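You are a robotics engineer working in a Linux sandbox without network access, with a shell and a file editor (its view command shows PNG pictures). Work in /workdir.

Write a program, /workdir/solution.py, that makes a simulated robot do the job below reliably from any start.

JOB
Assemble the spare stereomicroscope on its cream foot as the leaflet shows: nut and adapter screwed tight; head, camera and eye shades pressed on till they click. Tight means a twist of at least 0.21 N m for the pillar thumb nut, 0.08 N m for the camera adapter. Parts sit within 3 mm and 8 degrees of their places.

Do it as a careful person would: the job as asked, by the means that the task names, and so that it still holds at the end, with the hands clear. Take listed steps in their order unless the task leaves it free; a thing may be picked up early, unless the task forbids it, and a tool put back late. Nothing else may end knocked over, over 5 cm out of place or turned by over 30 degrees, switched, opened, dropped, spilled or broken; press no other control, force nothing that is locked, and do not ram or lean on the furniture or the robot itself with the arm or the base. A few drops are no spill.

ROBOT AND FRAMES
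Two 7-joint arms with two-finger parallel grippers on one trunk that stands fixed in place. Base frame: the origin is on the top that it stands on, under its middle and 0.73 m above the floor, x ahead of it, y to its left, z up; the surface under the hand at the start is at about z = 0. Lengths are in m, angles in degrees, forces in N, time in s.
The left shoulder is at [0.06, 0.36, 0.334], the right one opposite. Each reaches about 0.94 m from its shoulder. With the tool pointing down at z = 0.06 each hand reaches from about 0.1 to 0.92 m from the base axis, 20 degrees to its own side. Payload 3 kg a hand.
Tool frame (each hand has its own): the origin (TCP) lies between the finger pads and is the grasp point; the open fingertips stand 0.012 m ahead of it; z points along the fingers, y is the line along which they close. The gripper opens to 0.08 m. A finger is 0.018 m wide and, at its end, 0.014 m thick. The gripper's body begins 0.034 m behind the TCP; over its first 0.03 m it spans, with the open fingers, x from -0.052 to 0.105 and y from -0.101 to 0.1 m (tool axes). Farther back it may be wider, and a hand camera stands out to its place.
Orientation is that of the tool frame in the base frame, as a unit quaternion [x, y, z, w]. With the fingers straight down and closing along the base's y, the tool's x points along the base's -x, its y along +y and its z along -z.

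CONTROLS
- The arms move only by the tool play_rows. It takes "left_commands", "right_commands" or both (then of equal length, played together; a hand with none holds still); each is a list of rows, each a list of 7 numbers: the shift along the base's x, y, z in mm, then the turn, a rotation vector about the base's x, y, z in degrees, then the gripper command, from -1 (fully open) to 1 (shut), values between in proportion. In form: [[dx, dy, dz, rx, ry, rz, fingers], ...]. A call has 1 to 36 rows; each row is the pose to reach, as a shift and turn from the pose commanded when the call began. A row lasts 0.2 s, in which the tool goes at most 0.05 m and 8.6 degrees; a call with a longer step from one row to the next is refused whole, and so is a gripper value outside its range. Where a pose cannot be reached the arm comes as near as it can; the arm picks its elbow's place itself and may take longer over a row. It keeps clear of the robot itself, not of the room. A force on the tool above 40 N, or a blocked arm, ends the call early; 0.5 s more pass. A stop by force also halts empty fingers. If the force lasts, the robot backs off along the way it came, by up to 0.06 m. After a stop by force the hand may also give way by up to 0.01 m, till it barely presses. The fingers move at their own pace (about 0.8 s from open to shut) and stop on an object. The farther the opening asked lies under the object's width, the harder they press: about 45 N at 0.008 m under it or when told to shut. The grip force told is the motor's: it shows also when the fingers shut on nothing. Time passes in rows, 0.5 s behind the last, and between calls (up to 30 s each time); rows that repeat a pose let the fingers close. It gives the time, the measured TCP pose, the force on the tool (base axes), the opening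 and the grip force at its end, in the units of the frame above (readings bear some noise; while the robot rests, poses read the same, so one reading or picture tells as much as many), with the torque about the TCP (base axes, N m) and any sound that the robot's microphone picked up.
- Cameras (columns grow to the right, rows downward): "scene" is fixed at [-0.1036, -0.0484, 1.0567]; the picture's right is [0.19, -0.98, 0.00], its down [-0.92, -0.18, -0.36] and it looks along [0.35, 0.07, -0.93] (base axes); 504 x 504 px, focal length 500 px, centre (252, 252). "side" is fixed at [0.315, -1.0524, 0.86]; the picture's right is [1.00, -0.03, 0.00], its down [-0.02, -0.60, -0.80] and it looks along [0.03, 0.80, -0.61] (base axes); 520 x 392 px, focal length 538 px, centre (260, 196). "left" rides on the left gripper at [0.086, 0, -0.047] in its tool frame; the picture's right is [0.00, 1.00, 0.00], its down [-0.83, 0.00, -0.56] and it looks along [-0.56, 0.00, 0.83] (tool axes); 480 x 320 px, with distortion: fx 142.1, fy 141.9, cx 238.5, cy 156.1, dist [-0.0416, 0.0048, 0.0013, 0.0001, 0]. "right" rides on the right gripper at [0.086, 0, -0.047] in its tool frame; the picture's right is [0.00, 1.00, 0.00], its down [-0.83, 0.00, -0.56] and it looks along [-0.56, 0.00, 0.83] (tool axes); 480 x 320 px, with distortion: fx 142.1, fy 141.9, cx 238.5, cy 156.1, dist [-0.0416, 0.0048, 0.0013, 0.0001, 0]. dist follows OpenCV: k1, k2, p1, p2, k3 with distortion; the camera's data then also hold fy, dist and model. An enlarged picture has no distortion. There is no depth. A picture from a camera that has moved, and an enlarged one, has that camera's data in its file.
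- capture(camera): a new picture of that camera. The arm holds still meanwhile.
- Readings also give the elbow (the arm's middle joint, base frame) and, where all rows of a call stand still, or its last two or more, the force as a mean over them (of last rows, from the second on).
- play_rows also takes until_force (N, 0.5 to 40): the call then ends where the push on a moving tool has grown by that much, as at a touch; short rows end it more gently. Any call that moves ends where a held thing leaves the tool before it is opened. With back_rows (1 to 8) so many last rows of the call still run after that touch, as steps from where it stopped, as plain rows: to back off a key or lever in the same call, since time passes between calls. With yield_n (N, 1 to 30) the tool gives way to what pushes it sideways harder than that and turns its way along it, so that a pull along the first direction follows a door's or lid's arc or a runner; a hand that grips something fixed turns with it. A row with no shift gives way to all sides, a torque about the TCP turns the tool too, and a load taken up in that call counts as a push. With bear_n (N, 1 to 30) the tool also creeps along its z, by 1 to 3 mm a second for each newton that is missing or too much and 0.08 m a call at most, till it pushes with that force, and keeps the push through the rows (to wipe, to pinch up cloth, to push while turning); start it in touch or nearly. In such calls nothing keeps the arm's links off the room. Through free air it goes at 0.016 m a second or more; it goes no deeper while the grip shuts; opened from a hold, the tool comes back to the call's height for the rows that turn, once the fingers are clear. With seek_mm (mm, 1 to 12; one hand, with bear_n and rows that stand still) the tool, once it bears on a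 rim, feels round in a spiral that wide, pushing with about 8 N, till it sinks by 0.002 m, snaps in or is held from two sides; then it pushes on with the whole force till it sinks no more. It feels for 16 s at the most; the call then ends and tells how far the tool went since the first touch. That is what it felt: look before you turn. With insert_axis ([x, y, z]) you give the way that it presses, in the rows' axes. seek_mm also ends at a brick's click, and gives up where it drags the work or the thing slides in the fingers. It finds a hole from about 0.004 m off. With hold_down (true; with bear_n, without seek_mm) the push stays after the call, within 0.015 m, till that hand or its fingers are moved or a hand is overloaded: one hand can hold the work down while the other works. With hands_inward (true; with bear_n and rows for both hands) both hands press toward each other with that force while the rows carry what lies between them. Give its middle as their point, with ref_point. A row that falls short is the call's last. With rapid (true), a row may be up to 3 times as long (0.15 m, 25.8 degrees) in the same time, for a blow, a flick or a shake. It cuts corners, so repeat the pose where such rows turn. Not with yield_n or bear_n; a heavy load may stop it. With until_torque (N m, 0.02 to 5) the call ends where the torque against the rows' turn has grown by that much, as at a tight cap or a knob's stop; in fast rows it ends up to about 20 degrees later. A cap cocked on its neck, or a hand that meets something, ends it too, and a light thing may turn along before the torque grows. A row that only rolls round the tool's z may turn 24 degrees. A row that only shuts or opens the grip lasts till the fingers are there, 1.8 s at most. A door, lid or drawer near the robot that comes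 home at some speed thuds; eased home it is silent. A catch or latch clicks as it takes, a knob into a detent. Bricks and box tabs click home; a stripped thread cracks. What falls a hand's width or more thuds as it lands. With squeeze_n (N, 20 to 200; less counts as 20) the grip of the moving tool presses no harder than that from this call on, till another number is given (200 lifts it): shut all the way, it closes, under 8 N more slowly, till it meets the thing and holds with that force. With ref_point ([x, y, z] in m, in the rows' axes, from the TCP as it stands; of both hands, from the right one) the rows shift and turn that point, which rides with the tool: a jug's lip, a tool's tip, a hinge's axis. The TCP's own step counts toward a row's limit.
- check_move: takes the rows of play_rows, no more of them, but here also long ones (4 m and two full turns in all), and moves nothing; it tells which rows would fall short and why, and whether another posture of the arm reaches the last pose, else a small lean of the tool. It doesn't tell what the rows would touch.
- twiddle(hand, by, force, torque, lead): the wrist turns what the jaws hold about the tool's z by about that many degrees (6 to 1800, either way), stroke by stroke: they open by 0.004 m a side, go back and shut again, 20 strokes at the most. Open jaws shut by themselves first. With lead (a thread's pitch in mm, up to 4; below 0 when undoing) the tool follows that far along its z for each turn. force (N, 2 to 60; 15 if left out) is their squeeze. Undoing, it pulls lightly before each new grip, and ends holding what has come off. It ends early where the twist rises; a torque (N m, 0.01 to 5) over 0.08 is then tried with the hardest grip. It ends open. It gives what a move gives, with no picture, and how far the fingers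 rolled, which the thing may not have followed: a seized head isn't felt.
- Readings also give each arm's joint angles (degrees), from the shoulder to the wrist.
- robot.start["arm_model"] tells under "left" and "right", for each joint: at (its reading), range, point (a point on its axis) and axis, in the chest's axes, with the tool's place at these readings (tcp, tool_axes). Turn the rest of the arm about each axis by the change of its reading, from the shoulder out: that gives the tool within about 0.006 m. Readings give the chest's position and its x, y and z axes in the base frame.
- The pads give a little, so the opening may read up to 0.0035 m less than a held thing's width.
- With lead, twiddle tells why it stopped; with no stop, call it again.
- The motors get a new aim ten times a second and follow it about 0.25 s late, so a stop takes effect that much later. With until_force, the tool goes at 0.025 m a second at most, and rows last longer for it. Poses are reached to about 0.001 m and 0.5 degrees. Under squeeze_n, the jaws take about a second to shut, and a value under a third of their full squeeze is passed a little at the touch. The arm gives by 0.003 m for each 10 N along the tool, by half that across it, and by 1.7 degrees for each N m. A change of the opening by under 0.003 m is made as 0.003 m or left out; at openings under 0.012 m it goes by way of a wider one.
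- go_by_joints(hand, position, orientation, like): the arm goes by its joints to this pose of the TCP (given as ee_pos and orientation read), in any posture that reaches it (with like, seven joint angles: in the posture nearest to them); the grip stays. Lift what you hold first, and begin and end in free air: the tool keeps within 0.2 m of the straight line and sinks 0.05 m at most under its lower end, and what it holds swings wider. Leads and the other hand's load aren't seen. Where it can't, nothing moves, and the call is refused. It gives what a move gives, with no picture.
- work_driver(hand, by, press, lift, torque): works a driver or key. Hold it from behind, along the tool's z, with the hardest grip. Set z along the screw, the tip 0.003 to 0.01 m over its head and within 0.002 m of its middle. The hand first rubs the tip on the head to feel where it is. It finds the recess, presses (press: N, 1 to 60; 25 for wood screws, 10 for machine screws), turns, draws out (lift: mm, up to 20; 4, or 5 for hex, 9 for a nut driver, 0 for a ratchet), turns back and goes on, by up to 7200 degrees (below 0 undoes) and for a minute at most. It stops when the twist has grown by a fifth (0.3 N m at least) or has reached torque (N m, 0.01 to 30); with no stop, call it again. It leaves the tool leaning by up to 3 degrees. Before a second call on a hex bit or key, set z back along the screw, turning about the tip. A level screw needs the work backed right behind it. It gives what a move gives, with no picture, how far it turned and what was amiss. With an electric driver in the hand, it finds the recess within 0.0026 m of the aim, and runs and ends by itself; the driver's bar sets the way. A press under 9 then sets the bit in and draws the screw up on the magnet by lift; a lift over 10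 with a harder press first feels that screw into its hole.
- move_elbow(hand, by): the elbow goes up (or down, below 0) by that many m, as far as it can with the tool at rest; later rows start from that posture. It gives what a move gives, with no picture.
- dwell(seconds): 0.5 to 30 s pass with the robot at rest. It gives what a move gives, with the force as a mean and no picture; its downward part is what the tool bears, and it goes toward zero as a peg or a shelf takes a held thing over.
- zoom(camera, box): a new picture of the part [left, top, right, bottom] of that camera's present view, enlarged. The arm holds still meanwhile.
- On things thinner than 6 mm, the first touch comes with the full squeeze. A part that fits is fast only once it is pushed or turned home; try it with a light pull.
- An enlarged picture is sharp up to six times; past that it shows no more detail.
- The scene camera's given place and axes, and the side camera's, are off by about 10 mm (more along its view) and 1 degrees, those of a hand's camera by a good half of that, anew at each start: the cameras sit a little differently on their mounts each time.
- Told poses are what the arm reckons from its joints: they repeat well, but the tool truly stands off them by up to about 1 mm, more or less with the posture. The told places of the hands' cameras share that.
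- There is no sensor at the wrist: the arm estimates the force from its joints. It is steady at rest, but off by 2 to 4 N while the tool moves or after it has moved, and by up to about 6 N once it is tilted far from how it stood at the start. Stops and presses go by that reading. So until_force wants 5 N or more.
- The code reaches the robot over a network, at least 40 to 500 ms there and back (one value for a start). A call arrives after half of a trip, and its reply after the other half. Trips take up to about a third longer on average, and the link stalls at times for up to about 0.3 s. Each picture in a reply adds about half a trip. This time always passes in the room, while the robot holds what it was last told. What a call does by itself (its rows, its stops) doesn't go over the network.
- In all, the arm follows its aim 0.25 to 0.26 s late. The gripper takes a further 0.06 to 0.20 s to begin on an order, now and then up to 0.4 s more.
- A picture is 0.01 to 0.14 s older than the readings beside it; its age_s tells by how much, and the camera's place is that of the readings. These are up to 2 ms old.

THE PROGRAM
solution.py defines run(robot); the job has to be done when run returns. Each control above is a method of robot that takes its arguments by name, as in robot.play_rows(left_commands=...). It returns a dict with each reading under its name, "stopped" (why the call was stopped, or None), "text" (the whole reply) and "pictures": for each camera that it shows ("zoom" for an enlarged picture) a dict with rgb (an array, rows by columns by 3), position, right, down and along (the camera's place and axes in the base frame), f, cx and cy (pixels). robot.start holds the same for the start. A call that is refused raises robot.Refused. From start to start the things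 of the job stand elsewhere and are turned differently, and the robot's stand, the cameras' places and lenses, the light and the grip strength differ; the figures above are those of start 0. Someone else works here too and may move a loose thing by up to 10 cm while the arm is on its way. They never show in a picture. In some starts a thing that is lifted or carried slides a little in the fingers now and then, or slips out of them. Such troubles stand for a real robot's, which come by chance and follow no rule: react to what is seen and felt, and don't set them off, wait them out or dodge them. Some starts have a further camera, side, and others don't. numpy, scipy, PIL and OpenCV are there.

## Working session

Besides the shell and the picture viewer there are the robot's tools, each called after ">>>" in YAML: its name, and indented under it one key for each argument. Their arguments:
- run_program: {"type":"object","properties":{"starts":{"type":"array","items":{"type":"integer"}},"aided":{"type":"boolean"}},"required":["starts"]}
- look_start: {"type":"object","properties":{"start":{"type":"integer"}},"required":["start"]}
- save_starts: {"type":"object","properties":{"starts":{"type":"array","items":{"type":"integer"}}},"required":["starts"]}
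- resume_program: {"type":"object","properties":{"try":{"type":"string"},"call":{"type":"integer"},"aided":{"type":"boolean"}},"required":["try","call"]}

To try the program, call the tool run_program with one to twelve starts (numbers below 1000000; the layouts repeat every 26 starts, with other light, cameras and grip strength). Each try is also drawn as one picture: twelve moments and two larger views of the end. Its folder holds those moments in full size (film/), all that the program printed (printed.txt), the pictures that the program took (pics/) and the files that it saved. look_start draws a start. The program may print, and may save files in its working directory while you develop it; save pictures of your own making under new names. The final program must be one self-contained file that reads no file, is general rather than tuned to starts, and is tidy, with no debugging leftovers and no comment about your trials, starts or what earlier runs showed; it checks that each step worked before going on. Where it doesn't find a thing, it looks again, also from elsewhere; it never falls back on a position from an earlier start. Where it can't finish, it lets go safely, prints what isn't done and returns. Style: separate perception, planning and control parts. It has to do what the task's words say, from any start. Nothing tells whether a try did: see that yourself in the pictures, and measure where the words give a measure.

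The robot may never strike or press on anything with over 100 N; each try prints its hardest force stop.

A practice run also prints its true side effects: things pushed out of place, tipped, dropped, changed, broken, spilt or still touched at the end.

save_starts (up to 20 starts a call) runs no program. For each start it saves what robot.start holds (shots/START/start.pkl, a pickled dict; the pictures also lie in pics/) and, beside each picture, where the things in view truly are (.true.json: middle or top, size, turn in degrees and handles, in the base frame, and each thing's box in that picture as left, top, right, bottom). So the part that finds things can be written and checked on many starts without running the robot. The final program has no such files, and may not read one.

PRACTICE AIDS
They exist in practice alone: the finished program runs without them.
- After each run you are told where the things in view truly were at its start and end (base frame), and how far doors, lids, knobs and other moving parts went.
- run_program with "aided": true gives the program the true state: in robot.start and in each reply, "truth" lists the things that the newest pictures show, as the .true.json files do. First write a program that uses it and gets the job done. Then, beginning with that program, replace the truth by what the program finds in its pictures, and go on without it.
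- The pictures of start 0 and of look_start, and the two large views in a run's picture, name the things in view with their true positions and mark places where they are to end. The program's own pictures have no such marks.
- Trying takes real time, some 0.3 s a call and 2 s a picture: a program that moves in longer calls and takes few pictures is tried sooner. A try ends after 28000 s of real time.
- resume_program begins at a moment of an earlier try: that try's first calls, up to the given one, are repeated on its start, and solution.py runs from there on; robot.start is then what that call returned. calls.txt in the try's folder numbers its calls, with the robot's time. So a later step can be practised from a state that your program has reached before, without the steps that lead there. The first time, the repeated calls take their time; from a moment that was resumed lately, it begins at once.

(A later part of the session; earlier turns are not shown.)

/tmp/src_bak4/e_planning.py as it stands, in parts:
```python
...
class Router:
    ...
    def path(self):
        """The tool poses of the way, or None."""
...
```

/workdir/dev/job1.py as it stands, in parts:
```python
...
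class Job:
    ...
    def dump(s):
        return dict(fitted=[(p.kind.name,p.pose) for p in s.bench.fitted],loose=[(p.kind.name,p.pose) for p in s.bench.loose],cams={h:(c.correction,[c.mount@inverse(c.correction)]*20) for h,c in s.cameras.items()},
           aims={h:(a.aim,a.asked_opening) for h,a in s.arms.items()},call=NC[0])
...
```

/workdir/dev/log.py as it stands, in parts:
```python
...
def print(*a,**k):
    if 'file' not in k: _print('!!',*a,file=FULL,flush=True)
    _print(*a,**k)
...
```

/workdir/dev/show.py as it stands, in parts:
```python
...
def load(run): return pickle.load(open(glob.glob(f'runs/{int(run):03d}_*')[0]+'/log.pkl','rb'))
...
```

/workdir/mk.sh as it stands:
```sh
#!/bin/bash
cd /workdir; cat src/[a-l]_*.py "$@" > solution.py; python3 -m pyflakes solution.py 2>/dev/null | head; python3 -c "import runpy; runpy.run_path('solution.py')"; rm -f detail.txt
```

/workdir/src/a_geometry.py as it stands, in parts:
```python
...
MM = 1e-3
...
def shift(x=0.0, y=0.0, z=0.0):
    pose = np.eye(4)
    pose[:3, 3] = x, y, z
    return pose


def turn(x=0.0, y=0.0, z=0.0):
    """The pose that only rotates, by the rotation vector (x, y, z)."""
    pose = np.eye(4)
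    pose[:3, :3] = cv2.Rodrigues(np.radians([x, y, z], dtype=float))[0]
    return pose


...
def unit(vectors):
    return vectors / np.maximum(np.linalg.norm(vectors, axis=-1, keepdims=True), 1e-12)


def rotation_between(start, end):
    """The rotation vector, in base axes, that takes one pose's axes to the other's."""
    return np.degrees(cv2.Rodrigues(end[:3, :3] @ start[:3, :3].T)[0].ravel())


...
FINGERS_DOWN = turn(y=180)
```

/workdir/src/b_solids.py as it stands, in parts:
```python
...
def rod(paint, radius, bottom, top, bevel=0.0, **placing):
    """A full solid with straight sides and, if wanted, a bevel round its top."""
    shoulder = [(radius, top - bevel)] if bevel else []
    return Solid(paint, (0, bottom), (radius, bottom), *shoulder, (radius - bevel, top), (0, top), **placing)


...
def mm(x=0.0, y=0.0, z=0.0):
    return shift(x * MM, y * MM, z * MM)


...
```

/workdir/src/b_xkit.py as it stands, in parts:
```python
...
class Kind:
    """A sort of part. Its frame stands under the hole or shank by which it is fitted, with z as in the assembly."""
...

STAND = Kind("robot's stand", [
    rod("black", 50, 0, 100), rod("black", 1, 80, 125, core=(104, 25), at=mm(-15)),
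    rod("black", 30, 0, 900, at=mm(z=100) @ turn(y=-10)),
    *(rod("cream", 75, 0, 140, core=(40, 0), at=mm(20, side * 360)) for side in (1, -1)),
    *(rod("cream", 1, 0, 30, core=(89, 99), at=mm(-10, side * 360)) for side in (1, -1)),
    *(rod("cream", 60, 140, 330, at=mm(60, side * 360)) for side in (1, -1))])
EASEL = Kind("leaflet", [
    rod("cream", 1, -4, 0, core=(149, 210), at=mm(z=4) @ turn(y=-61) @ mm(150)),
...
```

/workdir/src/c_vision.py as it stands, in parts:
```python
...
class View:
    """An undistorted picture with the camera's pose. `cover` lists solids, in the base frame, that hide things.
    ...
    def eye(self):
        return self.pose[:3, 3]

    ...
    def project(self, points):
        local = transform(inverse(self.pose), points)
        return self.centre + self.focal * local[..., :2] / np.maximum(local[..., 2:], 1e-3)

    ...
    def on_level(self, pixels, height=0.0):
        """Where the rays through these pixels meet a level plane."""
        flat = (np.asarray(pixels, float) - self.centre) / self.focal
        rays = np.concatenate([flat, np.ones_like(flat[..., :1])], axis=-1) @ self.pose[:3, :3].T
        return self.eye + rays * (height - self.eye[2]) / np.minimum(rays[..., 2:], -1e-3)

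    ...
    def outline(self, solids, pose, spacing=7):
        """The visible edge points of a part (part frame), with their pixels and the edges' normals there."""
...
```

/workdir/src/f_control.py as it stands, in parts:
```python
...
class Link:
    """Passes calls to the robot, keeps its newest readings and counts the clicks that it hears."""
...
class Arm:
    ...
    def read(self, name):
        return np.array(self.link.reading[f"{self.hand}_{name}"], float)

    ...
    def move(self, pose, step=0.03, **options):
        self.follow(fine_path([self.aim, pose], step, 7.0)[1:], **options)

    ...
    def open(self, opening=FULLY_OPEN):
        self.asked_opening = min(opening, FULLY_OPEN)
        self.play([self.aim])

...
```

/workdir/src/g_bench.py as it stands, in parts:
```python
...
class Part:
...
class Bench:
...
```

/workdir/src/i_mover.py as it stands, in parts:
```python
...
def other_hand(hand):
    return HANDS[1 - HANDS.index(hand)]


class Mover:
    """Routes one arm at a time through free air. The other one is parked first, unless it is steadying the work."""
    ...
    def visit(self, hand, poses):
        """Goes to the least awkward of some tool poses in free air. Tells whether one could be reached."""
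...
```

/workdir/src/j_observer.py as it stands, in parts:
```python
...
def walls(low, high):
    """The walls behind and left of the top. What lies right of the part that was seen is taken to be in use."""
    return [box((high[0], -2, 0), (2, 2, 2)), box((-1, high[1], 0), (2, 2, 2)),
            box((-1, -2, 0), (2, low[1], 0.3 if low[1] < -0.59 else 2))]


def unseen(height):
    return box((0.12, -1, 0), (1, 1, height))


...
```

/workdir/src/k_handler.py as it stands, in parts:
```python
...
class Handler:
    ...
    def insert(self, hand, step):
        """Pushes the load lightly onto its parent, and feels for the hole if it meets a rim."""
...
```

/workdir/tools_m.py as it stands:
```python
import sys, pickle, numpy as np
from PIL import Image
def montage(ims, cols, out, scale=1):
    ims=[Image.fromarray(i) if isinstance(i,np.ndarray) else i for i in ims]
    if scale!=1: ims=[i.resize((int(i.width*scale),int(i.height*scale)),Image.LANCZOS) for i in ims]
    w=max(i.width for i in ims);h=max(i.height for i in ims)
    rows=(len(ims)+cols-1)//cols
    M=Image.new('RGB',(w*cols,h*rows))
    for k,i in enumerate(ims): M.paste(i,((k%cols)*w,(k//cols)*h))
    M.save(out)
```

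```bash
cd /workdir && cat src/c_vision.py src/c_wsurvey.py; cat dev/show.py; ls /tmp/*.png | tail -20; ls runs | tail
```

```text
# ======================================================================================
# Perception: fitting solids to the edges in a picture
# ======================================================================================

def camera_pose(picture):
    pose = shift(*picture["position"])
    pose[:3, :3] = Rotation.from_matrix(np.array([picture["right"], picture["down"], picture["along"]]).T).as_matrix()
    return pose


def lookup(image, pixels):
    """Interpolates an image at an array of (column, row) places; 0 outside it."""
    grid = np.asarray(pixels, np.float32).reshape(len(pixels), -1, 2) - 0.5
    return cv2.remap(image, grid, None, cv2.INTER_LINEAR).reshape(np.shape(pixels)[:-1] + image.shape[2:])


class View:
    """An undistorted picture with the camera's pose. `cover` lists solids, in the base frame, that hide things.

    A stitched picture may have gaps: its "known" mask tells which pixels hold something.
    """
    DIRECTIONS = 8

    def __init__(self, picture, pose, cover=(), wood=None):
        self.pose, self.cover, self.wood = pose, list(cover), wood
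        self.focal, self.centre = picture["f"], np.array([picture["cx"], picture["cy"]])
        self.rgb = cv2.GaussianBlur(picture["rgb"].astype(np.float32), (0, 0), 0.8)
        self.size = np.array(self.rgb.shape[1::-1])
        known = picture.get("known", np.ones(self.rgb.shape[:2], np.uint8))
        self.known = cv2.erode(known, np.ones((9, 9), np.uint8), borderValue=0) > 0
        self.slopes = [cv2.Sobel(self.rgb, -1, *order, scale=1 / 8) * self.known[..., None] for order in ((1, 0), (0, 1))]
        grain = np.median(np.sqrt((self.slopes[0] ** 2 + self.slopes[1] ** 2).sum(axis=2))[self.known])
        self.faint = 1.5 * grain + 1.0
        self.edge_maps = {}

    @property
    def eye(self):
        return self.pose[:3, 3]

    def behind(self, solids):
        """The same view with more cover."""
        twin = copy.copy(self)
        twin.cover = self.cover + list(solids)
        return twin

    def project(self, points):
        local = transform(inverse(self.pose), points)
        return self.centre + self.focal * local[..., :2] / np.maximum(local[..., 2:], 1e-3)

    def shows(self, pixels):
        places = np.clip(pixels, 0, self.size - 1).astype(int)
        return self.known[places[..., 1], places[..., 0]]

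    def on_level(self, pixels, height=0.0):
        """Where the rays through these pixels meet a level plane."""
        flat = (np.asarray(pixels, float) - self.centre) / self.focal
        rays = np.concatenate([flat, np.ones_like(flat[..., :1])], axis=-1) @ self.pose[:3, :3].T
        return self.eye + rays * (height - self.eye[2]) / np.minimum(rays[..., 2:], -1e-3)

    def pixel_size(self, point):
        return transform(inverse(self.pose), point)[2] / self.focal

    def clarity(self, slope):
        """From 0 for no edge to 1 for a plain one."""
        return slope ** 2 / (slope ** 2 + self.faint ** 2)

    def edge_map(self, spread):
        """For each direction, how plain an edge that runs across it is within `spread` pixels of each pixel."""
        if spread not in self.edge_maps:
            across, down = self.slopes
            xx, xy, yy = ((a * b).sum(axis=2) for a, b in ((across, across), (across, down), (down, down)))
            xx, xy, yy = (cv2.GaussianBlur(term, (0, 0), 0.8) for term in (xx, xy, yy))
            slope = np.sqrt(np.hypot(xx - yy, 2 * xy))
            plain = self.clarity(slope / 2) * (slope >= 0.6 * cv2.dilate(slope, np.ones((5, 5), np.uint8)))
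            doubled = np.arctan2(2 * xy, xx - yy)
            disc = cv2.getStructuringElement(cv2.MORPH_ELLIPSE, (2 * spread + 1,) * 2)
            maps = [plain * np.maximum(np.cos(doubled - 2 * np.pi * k / self.DIRECTIONS), 0) ** 3
                    for k in range(self.DIRECTIONS)]
            self.edge_maps[spread] = np.array([cv2.GaussianBlur(cv2.dilate(m, disc), (0, 0), spread / 2 + 0.5)
                                               for m in maps])
        return self.edge_maps[spread]

    def colouring(self, paints):
        """For each of the paints, how well each pixel matches it, from 0 to 1."""
        red, green, blue = np.moveaxis(np.log(self.rgb + 8) - self.wood, -1, 0)
        level = (red + green + blue) / 3
        return np.array([np.clip(np.minimum(level - least, greatest - level) / 0.3 + 0.5, 0, 1)
                         / (1 + (np.hypot(red - green - redness, blue - green - blueness) / stray) ** 4)
                         for redness, blueness, stray, least, greatest in paints.values()], np.float32)

    @cached_property
    def foreground(self):
        """How unlike both the wood and the mat each pixel is. Where those two meet counts as ground."""
        grounds = self.colouring(GROUNDS)
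        seam = np.minimum(*(cv2.dilate(ground, np.ones((7, 7), np.uint8)) for ground in grounds[:2]))
        return 1 - np.maximum(grounds.max(axis=0), seam)

    @cached_property
    def paint_maps(self):
        return self.colouring(PAINTS) * self.foreground

    def open_pixels(self):
        """Which pixels hold something other than the cover."""
        mask = self.known.astype(np.uint8)
        for solid in self.cover:
            corners = solid.corners(10 * MM)
            corners[:, 2] = np.minimum(corners[:, 2], self.eye[2] - 0.02)
            cv2.fillConvexPoly(mask, cv2.convexHull(self.project(corners).astype(np.int32)), 0)
        return mask > 0

    def patches(self, kind, pose):
        """Points on the faces that a part turns to the camera (base frame), and their paints."""
        points, paints = kind.skin
        points = transform(pose, points)
        order = np.argsort(np.linalg.norm(points - self.eye, axis=1))
        cell = 1.9 * kind.grain / self.pixel_size(transform(pose, kind.centre))
        nearest = order[np.unique(self.project(points[order]) // cell @ (1, 1000), return_index=True)[1]]
        return points[nearest], paints[nearest]

    def colour_match(self, part):
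        """How well the visible faces of a part match its paints, from 0 to 1."""
        points, paints = self.patches(part.kind, part.pose)
        seen = self.unhidden([], np.eye(4), points)
        columns, rows = self.project(points[seen]).astype(int).T
        return self.paint_maps[paints[seen], rows, columns].sum() / max(len(rows), 1)

    def unhidden(self, solids, pose, points):
        """Which of a part's points (part frame) are in the picture and not hidden."""
        seen = self.shows(self.project(transform(pose, points)))
        eye = transform(inverse(pose), self.eye)
        for solid in list(solids) + placed(self.cover, inverse(pose)):
            seen[seen] = ~solid.hides(points[seen], eye)
        return seen

    def outline(self, solids, pose, spacing=7):
        """The visible edge points of a part (part frame), with their pixels and the edges' normals there."""
        eye = transform(inverse(pose), self.eye)
        step = spacing * self.pixel_size(transform(pose @ solids[0].at, (0, 0, solids[0].top)))
        points, tangents = (np.concatenate(group) for group in zip(*(s.edges(eye, abs(step)) for s in solids)))
        seen = self.unhidden(solids, pose, points)
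        points, tangents = points[seen], tangents[seen]
        pixels = self.project(transform(pose, points))
        along = unit(self.project(transform(pose, points + 0.1 * MM * tangents)) - pixels)
        return points, pixels, along[:, ::-1] * (1, -1)

    def nearest_edges(self, pixels, normals, reach):
        """How far along each normal the likeliest edge lies, and how plain it is."""
        offsets = np.arange(-reach - 1, reach + 1.1, 0.5)
        tangents = normals[:, ::-1] * (1, -1)
        probes = (pixels[:, None, None] + offsets[:, None, None] * normals[:, None, None]
                  + np.array([-2, 0, 2])[:, None] * tangents[:, None, None])
        across, down = (lookup(slope, probes).mean(axis=2) for slope in self.slopes)
        slope, sideways = (np.linalg.norm(across * v[:, None, :1] + down * v[:, None, 1:], axis=2)
                           for v in (normals, tangents))
        before, middle, after = slope[:, :-2], slope[:, 1:-1], slope[:, 2:]
        plain = self.clarity(np.maximum(middle - 1.5 * sideways[:, 1:-1], 0)) * ((middle > before) & (middle >= after))
        pick = np.arange(len(pixels)), (plain * middle ** 0.3 * np.exp(-(offsets[1:-1] / reach) ** 2)).argmax(axis=1)
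        bend = np.minimum(before[pick] - 2 * middle[pick] + after[pick], -1e-6)
        return offsets[1:-1][pick[1]] + np.clip(0.25 * (before[pick] - after[pick]) / bend, -0.5, 0.5), plain[pick]


def camera_matrix(picture):
    return np.array([[picture["f"], 0, picture["cx"] - 0.5], [0, picture["f"], picture["cy"] - 0.5], [0, 0, 1]])


def stitched(pictures, low, high):
    """Joins pictures taken from one place into one that looks straight down, a pixel to each mm of the table."""
    x, y, z = pictures[0]["position"]
    size = tuple(int(side / MM) for side in np.subtract(high, low)[::-1])
    whole = dict(position=(x, y, z), right=(0, -1, 0), down=(-1, 0, 0), along=(0, 0, -1),
                 f=z / MM, cx=(high[1] - y) / MM, cy=(high[0] - x) / MM)
    rays = camera_pose(whole)[:3, :3] @ np.linalg.inv(camera_matrix(whole))
    total = np.zeros(size[::-1] + (4,), np.float32)
    for picture in pictures:
        rgb = picture["rgb"].astype(np.float32)
        weight = np.outer(*(np.hanning(side) + 0.01 for side in rgb.shape[:2])).astype(np.float32)[..., None]
        warp = camera_matrix(picture) @ camera_pose(picture)[:3, :3].T @ rays
        total += cv2.warpPerspective(np.dstack([rgb * weight, weight]), warp, size,
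                                     flags=cv2.INTER_LINEAR | cv2.WARP_INVERSE_MAP)
    weight = total[..., 3:]
    return dict(whole, rgb=(total[..., :3] / np.maximum(weight, 1e-6)).astype(np.uint8),
                known=(weight[..., 0] > 5e-5).astype(np.uint8))


@dataclass
class Fit:
    pose: np.ndarray
    support: float = 0.0                # the share of the visible edges that the pictures bear out
    information: np.ndarray = None      # inverse covariance of a shift (m) and turn (radians) in the part frame


def nudged(pose, twist):
    return pose @ shift(*twist[:3]) @ turn(*np.degrees(twist[3:]))


def twist_between(start, end):
    change = inverse(start) @ end
    return np.append(change[:3, 3], np.radians(rotation_between(np.eye(4), change)))


def search(view, solids, poses, reach, axes=((1, 0, 0), (0, 1, 0))):
    """The pose that best lines up with the edges, among these poses shifted by up to `reach` along two axes."""
    best = Fit(poses[0], -1.0)
    for pose in poses:
        points, pixels, normals = view.outline(solids, pose, spacing=10)
        if len(points) < 8:
            continue
        every = len(points) // 160 + 1
        points, pixels, normals = transform(pose, points[::every]), pixels[::every], normals[::every]
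        pixel = view.pixel_size(points.mean(axis=0))
        spread = int(np.clip(reach / pixel / 30, 1, 4))
        count = int(min(reach / pixel / spread / 1.5, 30)) + 1
        steps = np.linspace(-reach, reach, 2 * count + 1)
        shifts = np.stack(np.meshgrid(steps, steps), axis=-1).reshape(-1, 2)
        flow = np.array([view.project(points + MM * np.array(axis)) - pixels for axis in axes]) / MM
        places = (pixels + (shifts @ flow.reshape(2, -1)).reshape(len(shifts), -1, 2)).astype(int)
        places = np.clip(places, 0, view.size - 1)
        bins = np.round(np.arctan2(normals[:, 1], normals[:, 0]) / np.pi * View.DIRECTIONS).astype(int)
        scores = view.edge_map(spread)[bins % View.DIRECTIONS, places[..., 1], places[..., 0]].mean(axis=1)
        if scores.max() > best.support:
            best = Fit(shift(*shifts[scores.argmax()] @ np.array(axes)) @ pose, float(scores.max()))
    return best


def refine(views, solids, pose, doubt, prior=None, reaches=(5, 4, 3, 2, 1.5, 1.5)):
    """Pulls a part's edges onto those in the views.

    `doubt` tells how far the pose may differ from `prior`: along the part's axes in mm, about them in degrees.
    """
    prior = pose if prior is None else prior
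    stiffness = np.diag(1 / np.append(np.multiply(doubt[:3], MM), np.radians(doubt[3:])) ** 2)
    fit = Fit(pose, 0.0, stiffness)
    for reach in reaches:
        rows, misses, plain = [], [], []
        for view in views:
            points, pixels, normals = view.outline(solids, fit.pose)
            if len(points) < 8:
                continue
            offsets, clarity = view.nearest_edges(pixels, normals, reach)
            flow = np.array([view.project(transform(fit.pose, points + 0.1 * MM * axis)) - pixels for axis in np.eye(3)])
            lever = np.einsum("anp,np->na", flow, normals) / (0.1 * MM)
            rows.append(np.hstack([lever, np.cross(points, lever)]))
            misses.append(offsets)
            plain.append(clarity)
        if not rows:
            return Fit(fit.pose, 0.0, stiffness)
        rows, misses, plain = np.concatenate(rows), np.concatenate(misses), np.concatenate(plain)
        step, pull = np.zeros(6), stiffness @ twist_between(fit.pose, prior)
        for _ in range(4):
            weights = 0.5 * plain / (1 + ((misses - rows @ step) / (0.35 * reach)) ** 2) ** 2
            information = (rows.T * weights) @ rows
            step = np.linalg.solve(information + stiffness, (rows.T * weights) @ misses + pull)
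        support = float(np.mean(plain * (np.abs(misses - rows @ step) < 1.0)))
        fit = Fit(nudged(fit.pose, step), support, information)
    return fit


def relocate(views, part, doubt, frame=None, reach=0.0, swings=(0,), axes=((1, 0, 0), (0, 1, 0))):
    """Finds a part near where it was thought to be. Its freedom is told along and about the axes of `frame`:
    `doubt` as for refine, and a search by `reach` along two axes and by `swings` about the third."""
    frame = shift(*part.centre) if frame is None else frame
    relative = inverse(frame) @ part.pose
    solids, start = placed(part.kind.solids, relative), frame
    if reach:
        poses = [frame @ turn(*swing * np.cross(*axes)) for swing in swings]
        start = search(views[-1], solids, poses, reach, np.array(axes) @ frame[:3, :3].T).pose
    fit = refine(views, solids, start, doubt)
    return Fit(fit.pose @ relative, fit.support, fit.information)

# ======================================================================================
# Perception: finding things in pictures that look down on the bench
# ======================================================================================

def wood_tone(picture):
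    """The logarithms of the usual red, green and blue of the bench's wood."""
    tones = np.log(picture["rgb"][picture["known"] > 0] + 8.0)
    return np.median(tones[tones[:, 0] - tones[:, 2] > 0.45], axis=0).astype(np.float32)


def bench_top(views):
    """The lowest and the highest corner of the wooden top, as far as the views show it."""
    spots = []
    for view in views:
        wood = cv2.erode(((view.colouring(GROUNDS)[0] > 0.7) & view.known).astype(np.uint8), np.ones((7, 7), np.uint8))
        spots.append(view.on_level(np.argwhere(wood)[:, ::-1])[:, :2])
    return np.percentile(np.concatenate(spots), (0.2, 99.8), axis=0) + [[-4 * MM], [4 * MM]]


class Finder:
    """Finds parts by their colours and then by their edges. What has been found covers its share of the views."""
    STRICT, LENIENT, LEAST_MERIT = 0.56, 0.44, 0.22

    def __init__(self, views, known, top):
        self.views = [view.behind(()) for view in views if view.paint_maps.size]
        self.free, self.least_match = [], self.STRICT
        for view in self.views:
            spots = view.on_level(np.indices(view.size).T)[..., :2]
            self.free.append(((spots > top[0]) & (spots < top[1])).all(axis=2))
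        self.note(known)

    def note(self, parts):
        self.maps = []
        for view, free in zip(self.views, self.free):
            view.cover = view.cover + [solid for part in parts for solid in part.solids]
            free &= view.open_pixels()
            self.maps.append(np.pad(np.where(free, view.paint_maps - 0.5, 0), ((0, 0), (1, 1), (1, 1))))

    def sweep(self, kind, pose, shifts):
        """The number of a part's patches in the views and, for each shift of it, their surplus of matches."""
        surplus, count = np.zeros(len(shifts)), 1
        for view, maps in zip(self.views, self.maps):
            middle = view.project(transform(pose, kind.centre))
            if (np.abs(middle - view.size / 2) - view.size / 2).max() > (kind.radius + shifts.max()) / MM:
                continue
            points, paints = view.patches(kind, pose)
            pixels = view.project(points)
            flow = np.array([view.project(points + MM * axis) - pixels for axis in np.eye(3)[:2]]) / MM
            places = (pixels + 1 + (shifts @ flow.reshape(2, -1)).reshape(len(shifts), -1, 2)).astype(int)
            places = np.clip(places, 0, view.size + 1)
            surplus += maps[paints, places[..., 1], places[..., 0]].sum(axis=1)
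            count += np.count_nonzero(view.shows(pixels))
        return count, surplus

    def match(self, kind, pose):
        """How well the part's colours match the views, from 0 to 1."""
        count, surplus = self.sweep(kind, pose, np.zeros((1, 2)))
        return 0.5 + surplus[0] / count

    def in_sight(self, part):
        """Whether one of the views shows most of the place where a part was."""
        for view, free in zip(self.views, self.free):
            pixels = view.project(view.patches(part.kind, part.pose)[0])
            columns, rows = np.clip(pixels, 0, view.size - 1).astype(int).T
            if free[rows, columns].mean() > 0.8:
                return True
        return False

    def confirms(self, part):
        fit = relocate(self.views, part, (3, 3, 0.3, 0.1, 0.1, 3))
        return self.match(part.kind, fit.pose) > self.LENIENT and fit.support > self.LEAST_MERIT

    def scan(self, kind, poses, reach, step):
        """The pose that matches best, among these shifted over the table by up to `reach`."""
        steps = np.arange(-int(reach / step), int(reach / step) + 1) * step
        shifts = np.stack(np.meshgrid(steps, steps), axis=-1).reshape(-1, 2)
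        surplus = np.array([self.sweep(kind, pose, shifts)[1] for pose in poses])
        index, best = np.unravel_index(surplus.argmax(), surplus.shape)
        return shift(*shifts[best]) @ poses[index]

    def sharpen(self, kind, rest, pose, step, turning):
        """Improves a rough pose by colours and then by edges. The merit is the product of match and support."""
        if self.match(kind, pose) < self.least_match - 0.05:
            return 0.0, pose
        while step > 2.5 * MM:
            step /= 2
            swings = np.arange(-2, 3) * np.degrees(step / kind.radius) if turning else (0,)
            upright = pose @ inverse(rest)
            pose = self.scan(kind, [upright @ turn(z=angle) @ rest for angle in swings], 2.1 * step, step)
        if self.match(kind, pose) < self.least_match:
            return 0.0, pose
        fit = relocate(self.views, Part(kind, pose), (5, 5, 0.3, 0.1, 0.1, 5))
        return fit.support * self.match(kind, fit.pose), fit.pose

    def locate(self, kind, rest, spot, reach, turns=None):
        """The merit and the pose of the likeliest fit near a spot. Each quarter of a turn gets its own chance."""
        step = np.clip(kind.radius / 6, 4 * MM, 20 * MM)
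        if turns is None:
            period = kind.period if abs(rest[2, 2]) > 0.99 else 360
            turns = np.arange(0, period or 1, np.degrees(2 * step / kind.radius))
        rough = [self.scan(kind, [shift(*spot) @ turn(z=angle) @ rest for angle in quarter], reach, step)
                 for quarter in np.array_split(turns, int(np.ptp(turns) // 90) + 1)]
        best = max(self.match(kind, pose) for pose in rough)
        return max((self.sharpen(kind, rest, pose, step, len(turns) > 1)
                    for pose in rough if self.match(kind, pose) > best - 0.08), key=lambda fit: fit[0])

    def blobs(self):
        """The patches of foreground over the bench that nothing covers yet, those seen most steeply first."""
        found, square = [], np.ones((7, 7), np.uint8)
        for view, free in zip(self.views, self.free):
            mask = cv2.erode(np.uint8(free), square) * (view.foreground > 0.5)
            mask = cv2.morphologyEx(mask, cv2.MORPH_OPEN, square[:4, :4])
            count, labels, sizes, _ = cv2.connectedComponentsWithStats(mask)
            for label in 1 + np.flatnonzero(sizes[1:, cv2.CC_STAT_AREA] > 110):
                middle, radius = cv2.minEnclosingCircle(cv2.findNonZero(np.uint8(labels == label)))
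                spot = view.on_level(middle, 0.02)[:2]
                if radius < 180:
                    found.append((np.linalg.norm(spot - view.eye[:2]), spot, radius * MM))
        return [(spot, radius) for _, spot, radius in sorted(found, key=lambda blob: blob[0])]

    def candidates(self, kinds, spot, radius, any_rest):
        """Each kind of part that could make a blob, with its merit."""
        for kind in dict.fromkeys(kinds):
            if radius > 0.45 * kind.radius:
                for rest in kind.rests if any_rest else [kind.rests[kind.usual_rest]]:
                    merit, pose = self.locate(kind, rest, spot, abs(radius - 0.8 * kind.radius) + 0.008)
                    if merit > self.LEAST_MERIT:
                        yield merit, Part(kind, pose)

    def gather(self, kinds, any_rest=False):
        """As many as can be found of these parts: the plain ones first, then what fits the blobs left over."""
        kinds, found = list(kinds), []
        for self.least_match in (self.STRICT, self.LENIENT):
            tried, before = [], -1
            while kinds and len(found) > before:
                candidates, before = [], len(found)
                for spot, radius in self.blobs():
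                    if all(np.linalg.norm(spot - other) > 0.018 or abs(radius - size) > 0.012 for other, size in tried):
                        tried.append((spot, radius))
                        candidates += self.candidates(kinds, spot, radius, any_rest)
                for _, part in sorted(candidates, key=lambda candidate: -candidate[0]):
                    if part.kind in kinds and not any(part.overlaps(other) for other in found):
                        kinds.remove(part.kind)
                        found.append(part)
                self.note(found[before:])
        return found
import sys,os,pickle,glob; sys.path.insert(0,'/workdir'); os.chdir('/workdir')
from tools_m import montage, Image
for f in sorted(glob.glob('src/[a-l]_*.py')): exec(open(f).read())
np.set_printoptions(suppress=True,linewidth=220,precision=2)
KN={k.name:k for k in list(globals().values()) if isinstance(k,Kind)}
def tw(T): t=twist_between(np.eye(4),T); return np.append(t[:3]/MM,np.degrees(t[3:])).round(1)
def overlay(e,scale=1,gain=1.3,label=True):
    v=View(e,e['pose']); im=cv2.resize(np.clip(255*(e['rgb']/255*gain)**.75,0,255).astype('u1'),None,fx=scale,fy=scale,interpolation=cv2.INTER_CUBIC)
    parts=[Part(KN[n],p) for n,p in e['items']]
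    for p in parts:
        v.cover=[s for o in parts if o is not p for s in o.solids]
        for u,w in (v.outline(p.kind.solids,p.pose,9)[1]*scale).astype(int): im[w:w+2,u:u+2]=(255,0,0)
    if label: cv2.putText(im,e['tag'],(4,14),0,.5,(255,255,0),1)
    return im
def load(run): return pickle.load(open(glob.glob(f'runs/{int(run):03d}_*')[0]+'/log.pkl','rb'))
if __name__=='__main__' and len(sys.argv)>2:
    L=load(sys.argv[1]); tags=sys.argv[2].split(',')
    sel=[dict(e,tag=f"{i} {e['tag']}") for i,e in enumerate(L) if e['tag'] in tags or tags==['all'] or str(i) in tags]
    sel=eval('sel['+(sys.argv[3] if len(sys.argv)>3 else ':')+']'); cols=int(sys.argv[4]) if len(sys.argv)>4 else 4; sc=float(sys.argv[5]) if len(sys.argv)>5 else 1
    print(len(L),len(sel)); montage([overlay(e,sc) for e in sel[:24]],cols,'m.png')
028_start11
028_start12
028_start6
028_start8
028_start9
029_start0
030_start0
031_start0
031_start1
031_start2ls: cannot access '/tmp/*.png': No such file or directory
```

View /workdir/start0/pics/000_side.png

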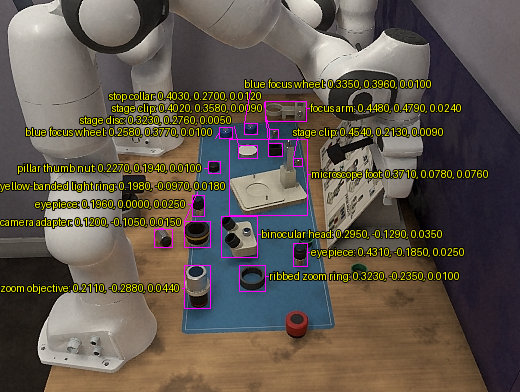

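```bash
cd /workdir && cat > dev/stand.py <<'E'
exec(open('/workdir/dev/show.py').read().split("if __name__")[0])
L=pickle.load(open('runs/031_start0/log.pkl','rb'))
S=[e for e in L if e['known'] is not None]
print([(e['tag'],e['pose'][:3,3].round(2)) for e in S])
def ov(e,parts,center,half,scale):
    rgb=cv2.imdecode(e['jpg'],1); v=View(dict(e,rgb=rgb),e['pose'])
    im=cv2.resize(np.clip(255*(rgb/255*1.3)**.6,0,255).astype('u1'),None,fx=scale,fy=scale,interpolation=cv2.INTER_CUBIC)
    for p in parts:
        for u,w in (v.outline(p.kind.solids,p.pose,3)[1]*scale).astype(int): im[w:w+2,u:u+2]=(255,0,0)
    c=(v.project(np.array(center))*scale).astype(int); h=int(half*scale)
    im=np.pad(im,((h,h),(h,h),(0,0))); return im[c[1]:c[1]+2*h,c[0]:c[0]+2*h]
st=[Part(STAND,np.eye(4))]
S=S[-4:]
montage([ov(S[1],st,(0.03,0,.05),130,2),ov(S[2],st,(0.03,0,.05),130,2),ov(S[1],st,(0.06,.3,.05),130,2),ov(S[0],st,(0.1,.36,.05),130,2),ov(S[2],st,(0.06,-.3,.05),130,2),ov(S[3],st,(0.1,-.36,.05),130,2)],3,'m.png')
E
python3 dev/stand.py
```

```text
[('0', array([0.34, 0.42, 0.55])), ('1', array([0.26, 0.14, 0.55])), ('2', array([ 0.26, -0.12,  0.55])), ('3', array([ 0.36, -0.36,  0.55])), ('15', array([0.34, 0.42, 0.56])), ('16', array([0.26, 0.14, 0.56])), ('17', array([ 0.27, -0.12,  0.55])), ('18', array([ 0.36, -0.36,  0.55]))]
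```

View /workdir/m.png

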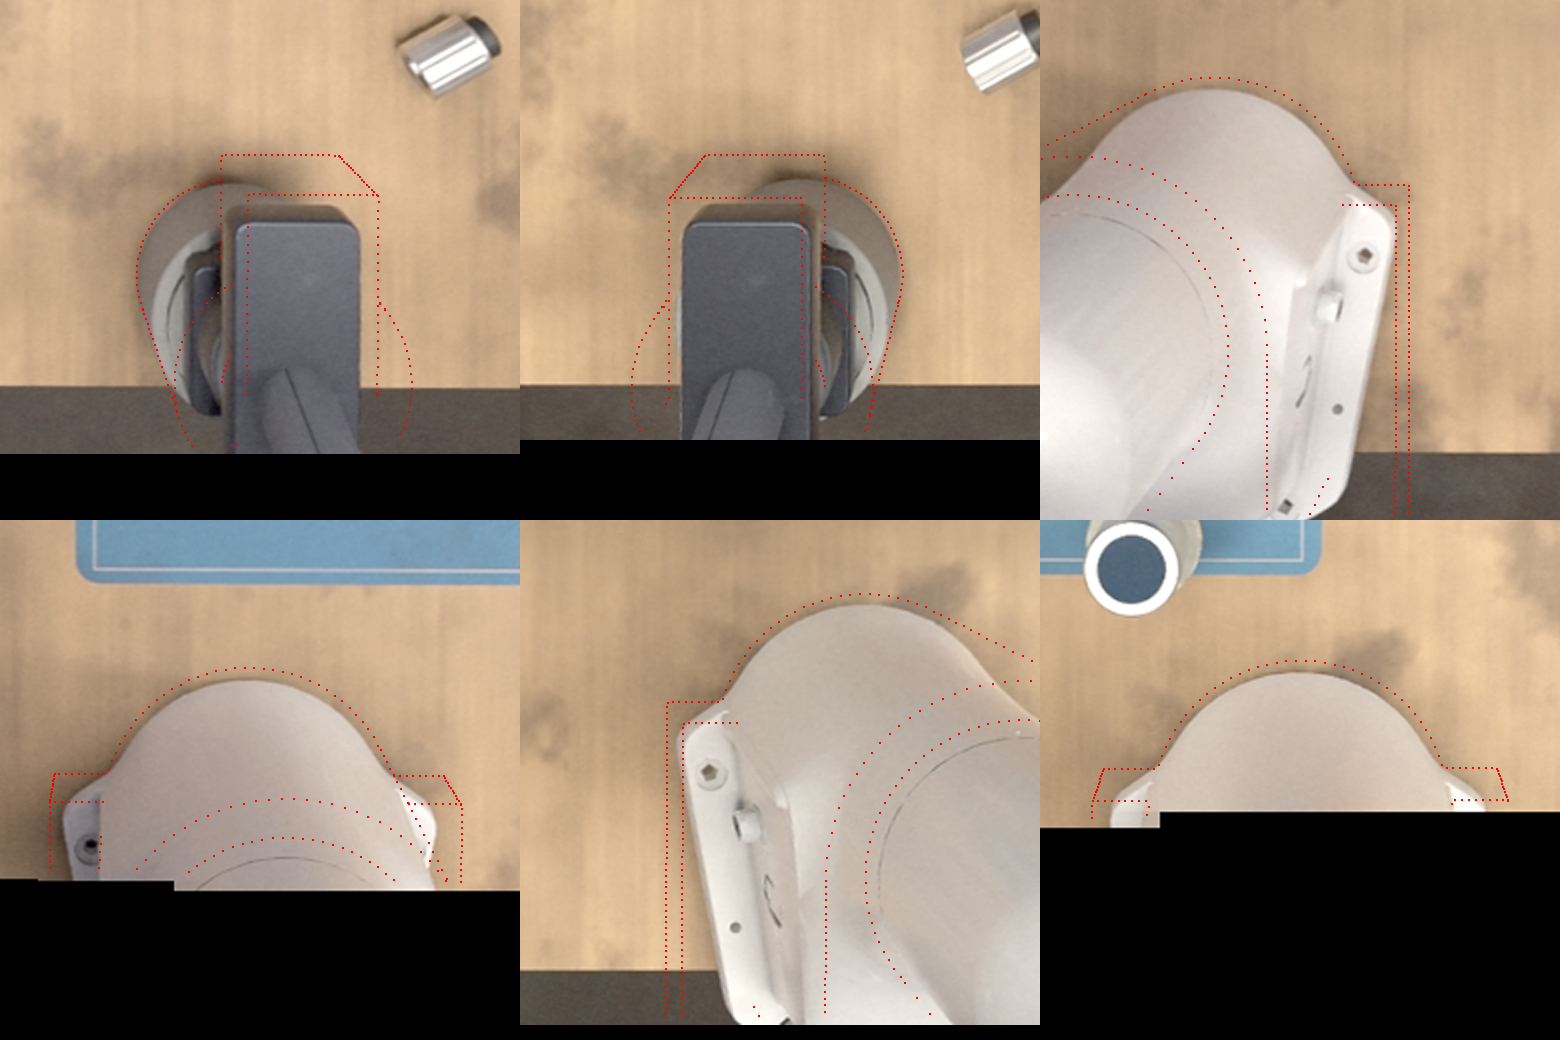

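```bash
cd /workdir && cat >> dev/stand.py <<'E'
def ray(e,center,px):
    v=View(dict(e,rgb=cv2.imdecode(e['jpg'],1)),e['pose']); c=v.project(np.array(center)); p=c+(np.array(px)-260)/2
    return v.eye,unit(v.on_level(p)-v.eye)
def tri(a,b):
    A=sum(np.eye(3)-np.outer(d,d) for _,d in(a,b)); B=sum((np.eye(3)-np.outer(d,d))@o for o,d in(a,b)); return (np.linalg.solve(A,B)*1000).round()
c=(0.03,0,.05)
for p,q in (((236,222),(163,222)),((360,222),(290,222)),((287,368),(230,368)),((290,205),(236,205))): print(tri(ray(S[1],c,p),ray(S[2],c,q)))
E
python3 dev/stand.py; ls shots/*/pics | head -30; python3 - <<'E'
import sys; sys.path.insert(0,'/workdir')
from tools_m import montage, Image
import glob,numpy as np
fs=sorted(glob.glob('/workdir/runs/031_start1/film/*'))[:1]+sorted(glob.glob('/workdir/shots/*/pics/*scene.png'))[:1]
print(fs)
E
```

```text
[('0', array([0.34, 0.42, 0.55])), ('1', array([0.26, 0.14, 0.55])), ('2', array([ 0.26, -0.12,  0.55])), ('3', array([ 0.36, -0.36,  0.55])), ('15', array([0.34, 0.42, 0.56])), ('16', array([0.26, 0.14, 0.56])), ('17', array([ 0.27, -0.12,  0.55])), ('18', array([ 0.36, -0.36,  0.55]))]
[ 72.  26. 108.]
[ 72. -26. 107.]
[ 6.  1. 98.]
[74. -0. 95.]
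shots/0/pics:
000_left.json
000_left.png
000_left.true.json
000_right.json
000_right.png
000_right.true.json
000_scene.json
000_scene.png
000_scene.true.json
000_side.json
000_side.png
000_side.true.json

shots/1/pics:
000_left.json
000_left.png
000_left.true.json
000_right.json
000_right.png
000_right.true.json
000_scene.json
000_scene.png
000_scene.true.json
000_side.json
000_side.png
000_side.true.json

shots/10/pics:
000_left.json
['/workdir/runs/031_start1/film/00_0s.png', '/workdir/shots/0/pics/000_scene.png']
```

```bash
cd /workdir && ls runs/031_start1/ runs/031_start1/film | head -40; python3 - <<'E'
import sys; sys.path.insert(0,'/workdir')
from tools_m import montage, Image
import glob,numpy as np
fs=sorted(glob.glob('/workdir/runs/031_start1/film/*'))
ims=[np.array(Image.open(f).convert('RGB')) for f in [fs[0],fs[3]]]
print([i.shape for i in ims])
montage(ims,2,'/workdir/m.png')
E
```

```text
runs/031_start1/:
calls.txt
detail.txt
film
film.png
log.pkl
pics
printed.txt
solution.py
state.pkl

runs/031_start1/film:
00_0s.png
01_17s.png
02_35s.png
03_61s.png
04_85s.png
05_106s.png
06_122s.png
07_174s.png
08_206s.png
09_247s.png
10_290s.png
11_336s.png
[(400, 640, 3), (400, 640, 3)]
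```

View /workdir/m.png

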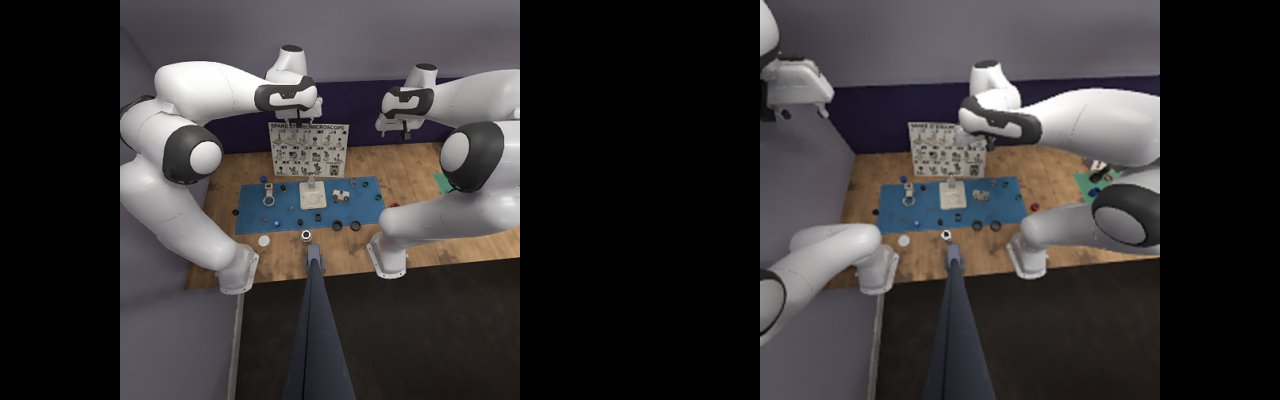

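```bash
cd /workdir && python3 - <<'E'
import re
s=open('src/b_xkit.py').read()
a=s.index('STAND = Kind'); b=s.index('EASEL = Kind')
s=s[:a]+'''STAND = Kind("robot's stand", [
    rod("black", 49, 0, 88), rod("black", 1, 87, 110, core=(96, 27), at=mm(-22)),
    rod("black", 26, 0, 900, at=mm(-14, 0, 108) @ turn(y=-9)),
    *(rod("cream", radius, bottom, top, core=(core, 0), at=mm(60 - core, side * 360)) for side in (1, -1)
      for radius, core, bottom, top in ((72, 40, 0, 60), (64, 20, 60, 140), (57, 0, 140, 330))),
    *(rod("cream", 10, 0, 20, core=(74, 85), at=mm(-10, side * 360)) for side in (1, -1))])
'''+s[b:]
open('src/b_xkit.py','w').write(s)
E
cat > dev/exp_probe.py <<'E'


import pickle
def run(robot):
    link=Link(robot); bench=Bench(); m=Mover(link,bench); out=[]
    for arm in m.arms.values(): arm.move(shift(-0.04,0,0.14)@arm.aim)
    bench.room=[unseen(0.1)]+walls((0,-1),(0.72,0.6))
    rng=np.random.default_rng(1); shown=0
    for hand,spot,rad in (('right',(0.03,0.0),(0.06,0.17)),('right',(0.06,0.36),(0.1,0.24)),('right',(0.06,-0.36),(0.12,0.3)),('left',(0.06,0.36),(0.12,0.3))):
        arm=m.arms[hand]; side=1 if spot[1]>0 else -1
        for yaw in (0,60,120,180,240,300):
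            high=shift(spot[0]+0.25,spot[1]*0.65,0.25)@turn(z=yaw)@FINGERS_DOWN
            if not m.visit(hand,[high]): print('no',hand,spot,yaw); continue
            for k in range(22):
                a=rng.uniform(-80,80) if spot[1]==0 else -side*rng.uniform(-20,100); r=rng.uniform(*rad)
                p=np.array([spot[0]+r*np.cos(np.radians(a)),spot[1]+r*np.sin(np.radians(a)),rng.uniform(0.016,0.04)])
                T=shift(*p)@turn(z=yaw+rng.uniform(-30,30))@turn(y=rng.choice([0,0,15,-15,30,45,-30]))@FINGERS_DOWN
                out_=unit(np.array([np.cos(np.radians(a)),np.sin(np.radians(a)),0.3]))
                path=[shift(*out_*d)@T for d in np.arange(0.16,-0.001,-0.008)]
                rows=[[*(q-arm.aim)[:3,3]/MM,*rotation_between(arm.aim,q),-0.25] for q in path]
                try: rep=robot.check_move(**{hand+'_commands':np.round(rows,3).tolist()})
                except robot.Refused as e: print(e); continue
                out.append(dict(hand=hand,q=arm.posture,aim=arm.aim,path=path,text=rep['text'],other=m.arms[other_hand(hand)].posture))
                if shown<4: shown+=1; print(rep['text'][:700]); print(list(rep))
    pickle.dump(out,open('probe.pkl','wb'))
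E
./mk.sh dev/exp_probe.py
```

```text
(no output)
```

>>> run_program:
  starts: [1]

```text
start 1: the program ran to its end; ended at 253 s after 502 calls; force stops 0; side effects: none; picture: runs/032_start1/film.png
truly, at the start (base frame, m): microscope foot middle [0.378, -0.018, 0.076], turned -89.0 degrees; stage disc middle [0.135, 0.245, 0.005], turned -140.0 degrees; stage clip middle [0.249, 0.254, 0.009], turned 64.0 degrees; stage clip middle [0.299, 0.114, 0.009], turned 109.0 degrees; stop collar middle [0.236, -0.037, 0.012], turned 179.0 degrees; focus arm middle [0.387, 0.225, 0.024], turned -90.0 degrees; blue focus wheel middle [0.508, 0.268, 0.01], turned -113.0 degrees; blue focus wheel middle [0.221, 0.183, 0.01], turned -138.0 degrees; yellow-banded light ring middle [0.177, -0.131, 0.018], turned -89.0 degrees; zoom objective middle [0.126, 0.029, 0.044], turned -41.0 degrees; ribbed zoom ring middle [0.173, -0.231, 0.01], turned 178.0 degrees; eyepiece middle [0.425, 0.147, 0.025], turned 179.0 degrees; eyepiece middle [0.211, 0.058, 0.025], turned 3.0 degrees; pillar thumb nut middle [0.305, 0.407, 0.01], turned 12.0 degrees; binocular head middle [0.341, -0.173, 0.035], turned -104.0 degrees; camera adapter middle [0.449, -0.269, 0.015], turned 171.0 degrees
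truly, at the end (base frame, m): microscope foot middle [0.378, -0.018, 0.076], turned -89.0 degrees; stage disc middle [0.135, 0.245, 0.005], turned -140.0 degrees; stage clip middle [0.249, 0.254, 0.009], turned 64.0 degrees; stage clip middle [0.299, 0.114, 0.009], turned 109.0 degrees; stop collar middle [0.236, -0.037, 0.012], turned 179.0 degrees; focus arm middle [0.387, 0.225, 0.024], turned -90.0 degrees; blue focus wheel middle [0.508, 0.268, 0.01], turned -113.0 degrees; blue focus wheel middle [0.221, 0.183, 0.01], turned -138.0 degrees; yellow-banded light ring middle [0.177, -0.131, 0.018], turned -89.0 degrees; zoom objective middle [0.126, 0.029, 0.044], turned -41.0 degrees; ribbed zoom ring middle [0.173, -0.231, 0.01], turned 178.0 degrees; eyepiece middle [0.425, 0.147, 0.025], turned 179.0 degrees; eyepiece middle [0.211, 0.058, 0.025], turned 3.0 degrees; pillar thumb nut middle [0.305, 0.407, 0.01], turned 12.0 degrees; binocular head middle [0.341, -0.173, 0.035], turned -104.0 degrees; camera adapter middle [0.449, -0.269, 0.015], turned 171.0 degrees
every row is in reach
['stopped', 'text', 'every row is in reach', 'pictures']
every row is in reach
['stopped', 'text', 'every row is in reach', 'pictures']
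right hand would fall short: row 1, 2, 3, 4, 5, 6, 7, 8, 9, 10, 11, 12, 13, 14, 15, 16, 17, 18, 19, 20, 21 (row 1: joint 2, 4 at its end (1 is at the shoulder); short by 0.202 m and 10.0 degrees; another posture of the arm reaches the last pose)
['stopped', 'text', 'right hand would fall short', 'pictures']
every row is in reach
['stopped', 'text', 'every row is in reach', 'pictures']
no right (0.03, 0.0) 300
no right (0.06, 0.36) 300
no right (0.06, -0.36) 240
no left (0.06, 0.36) 120
```

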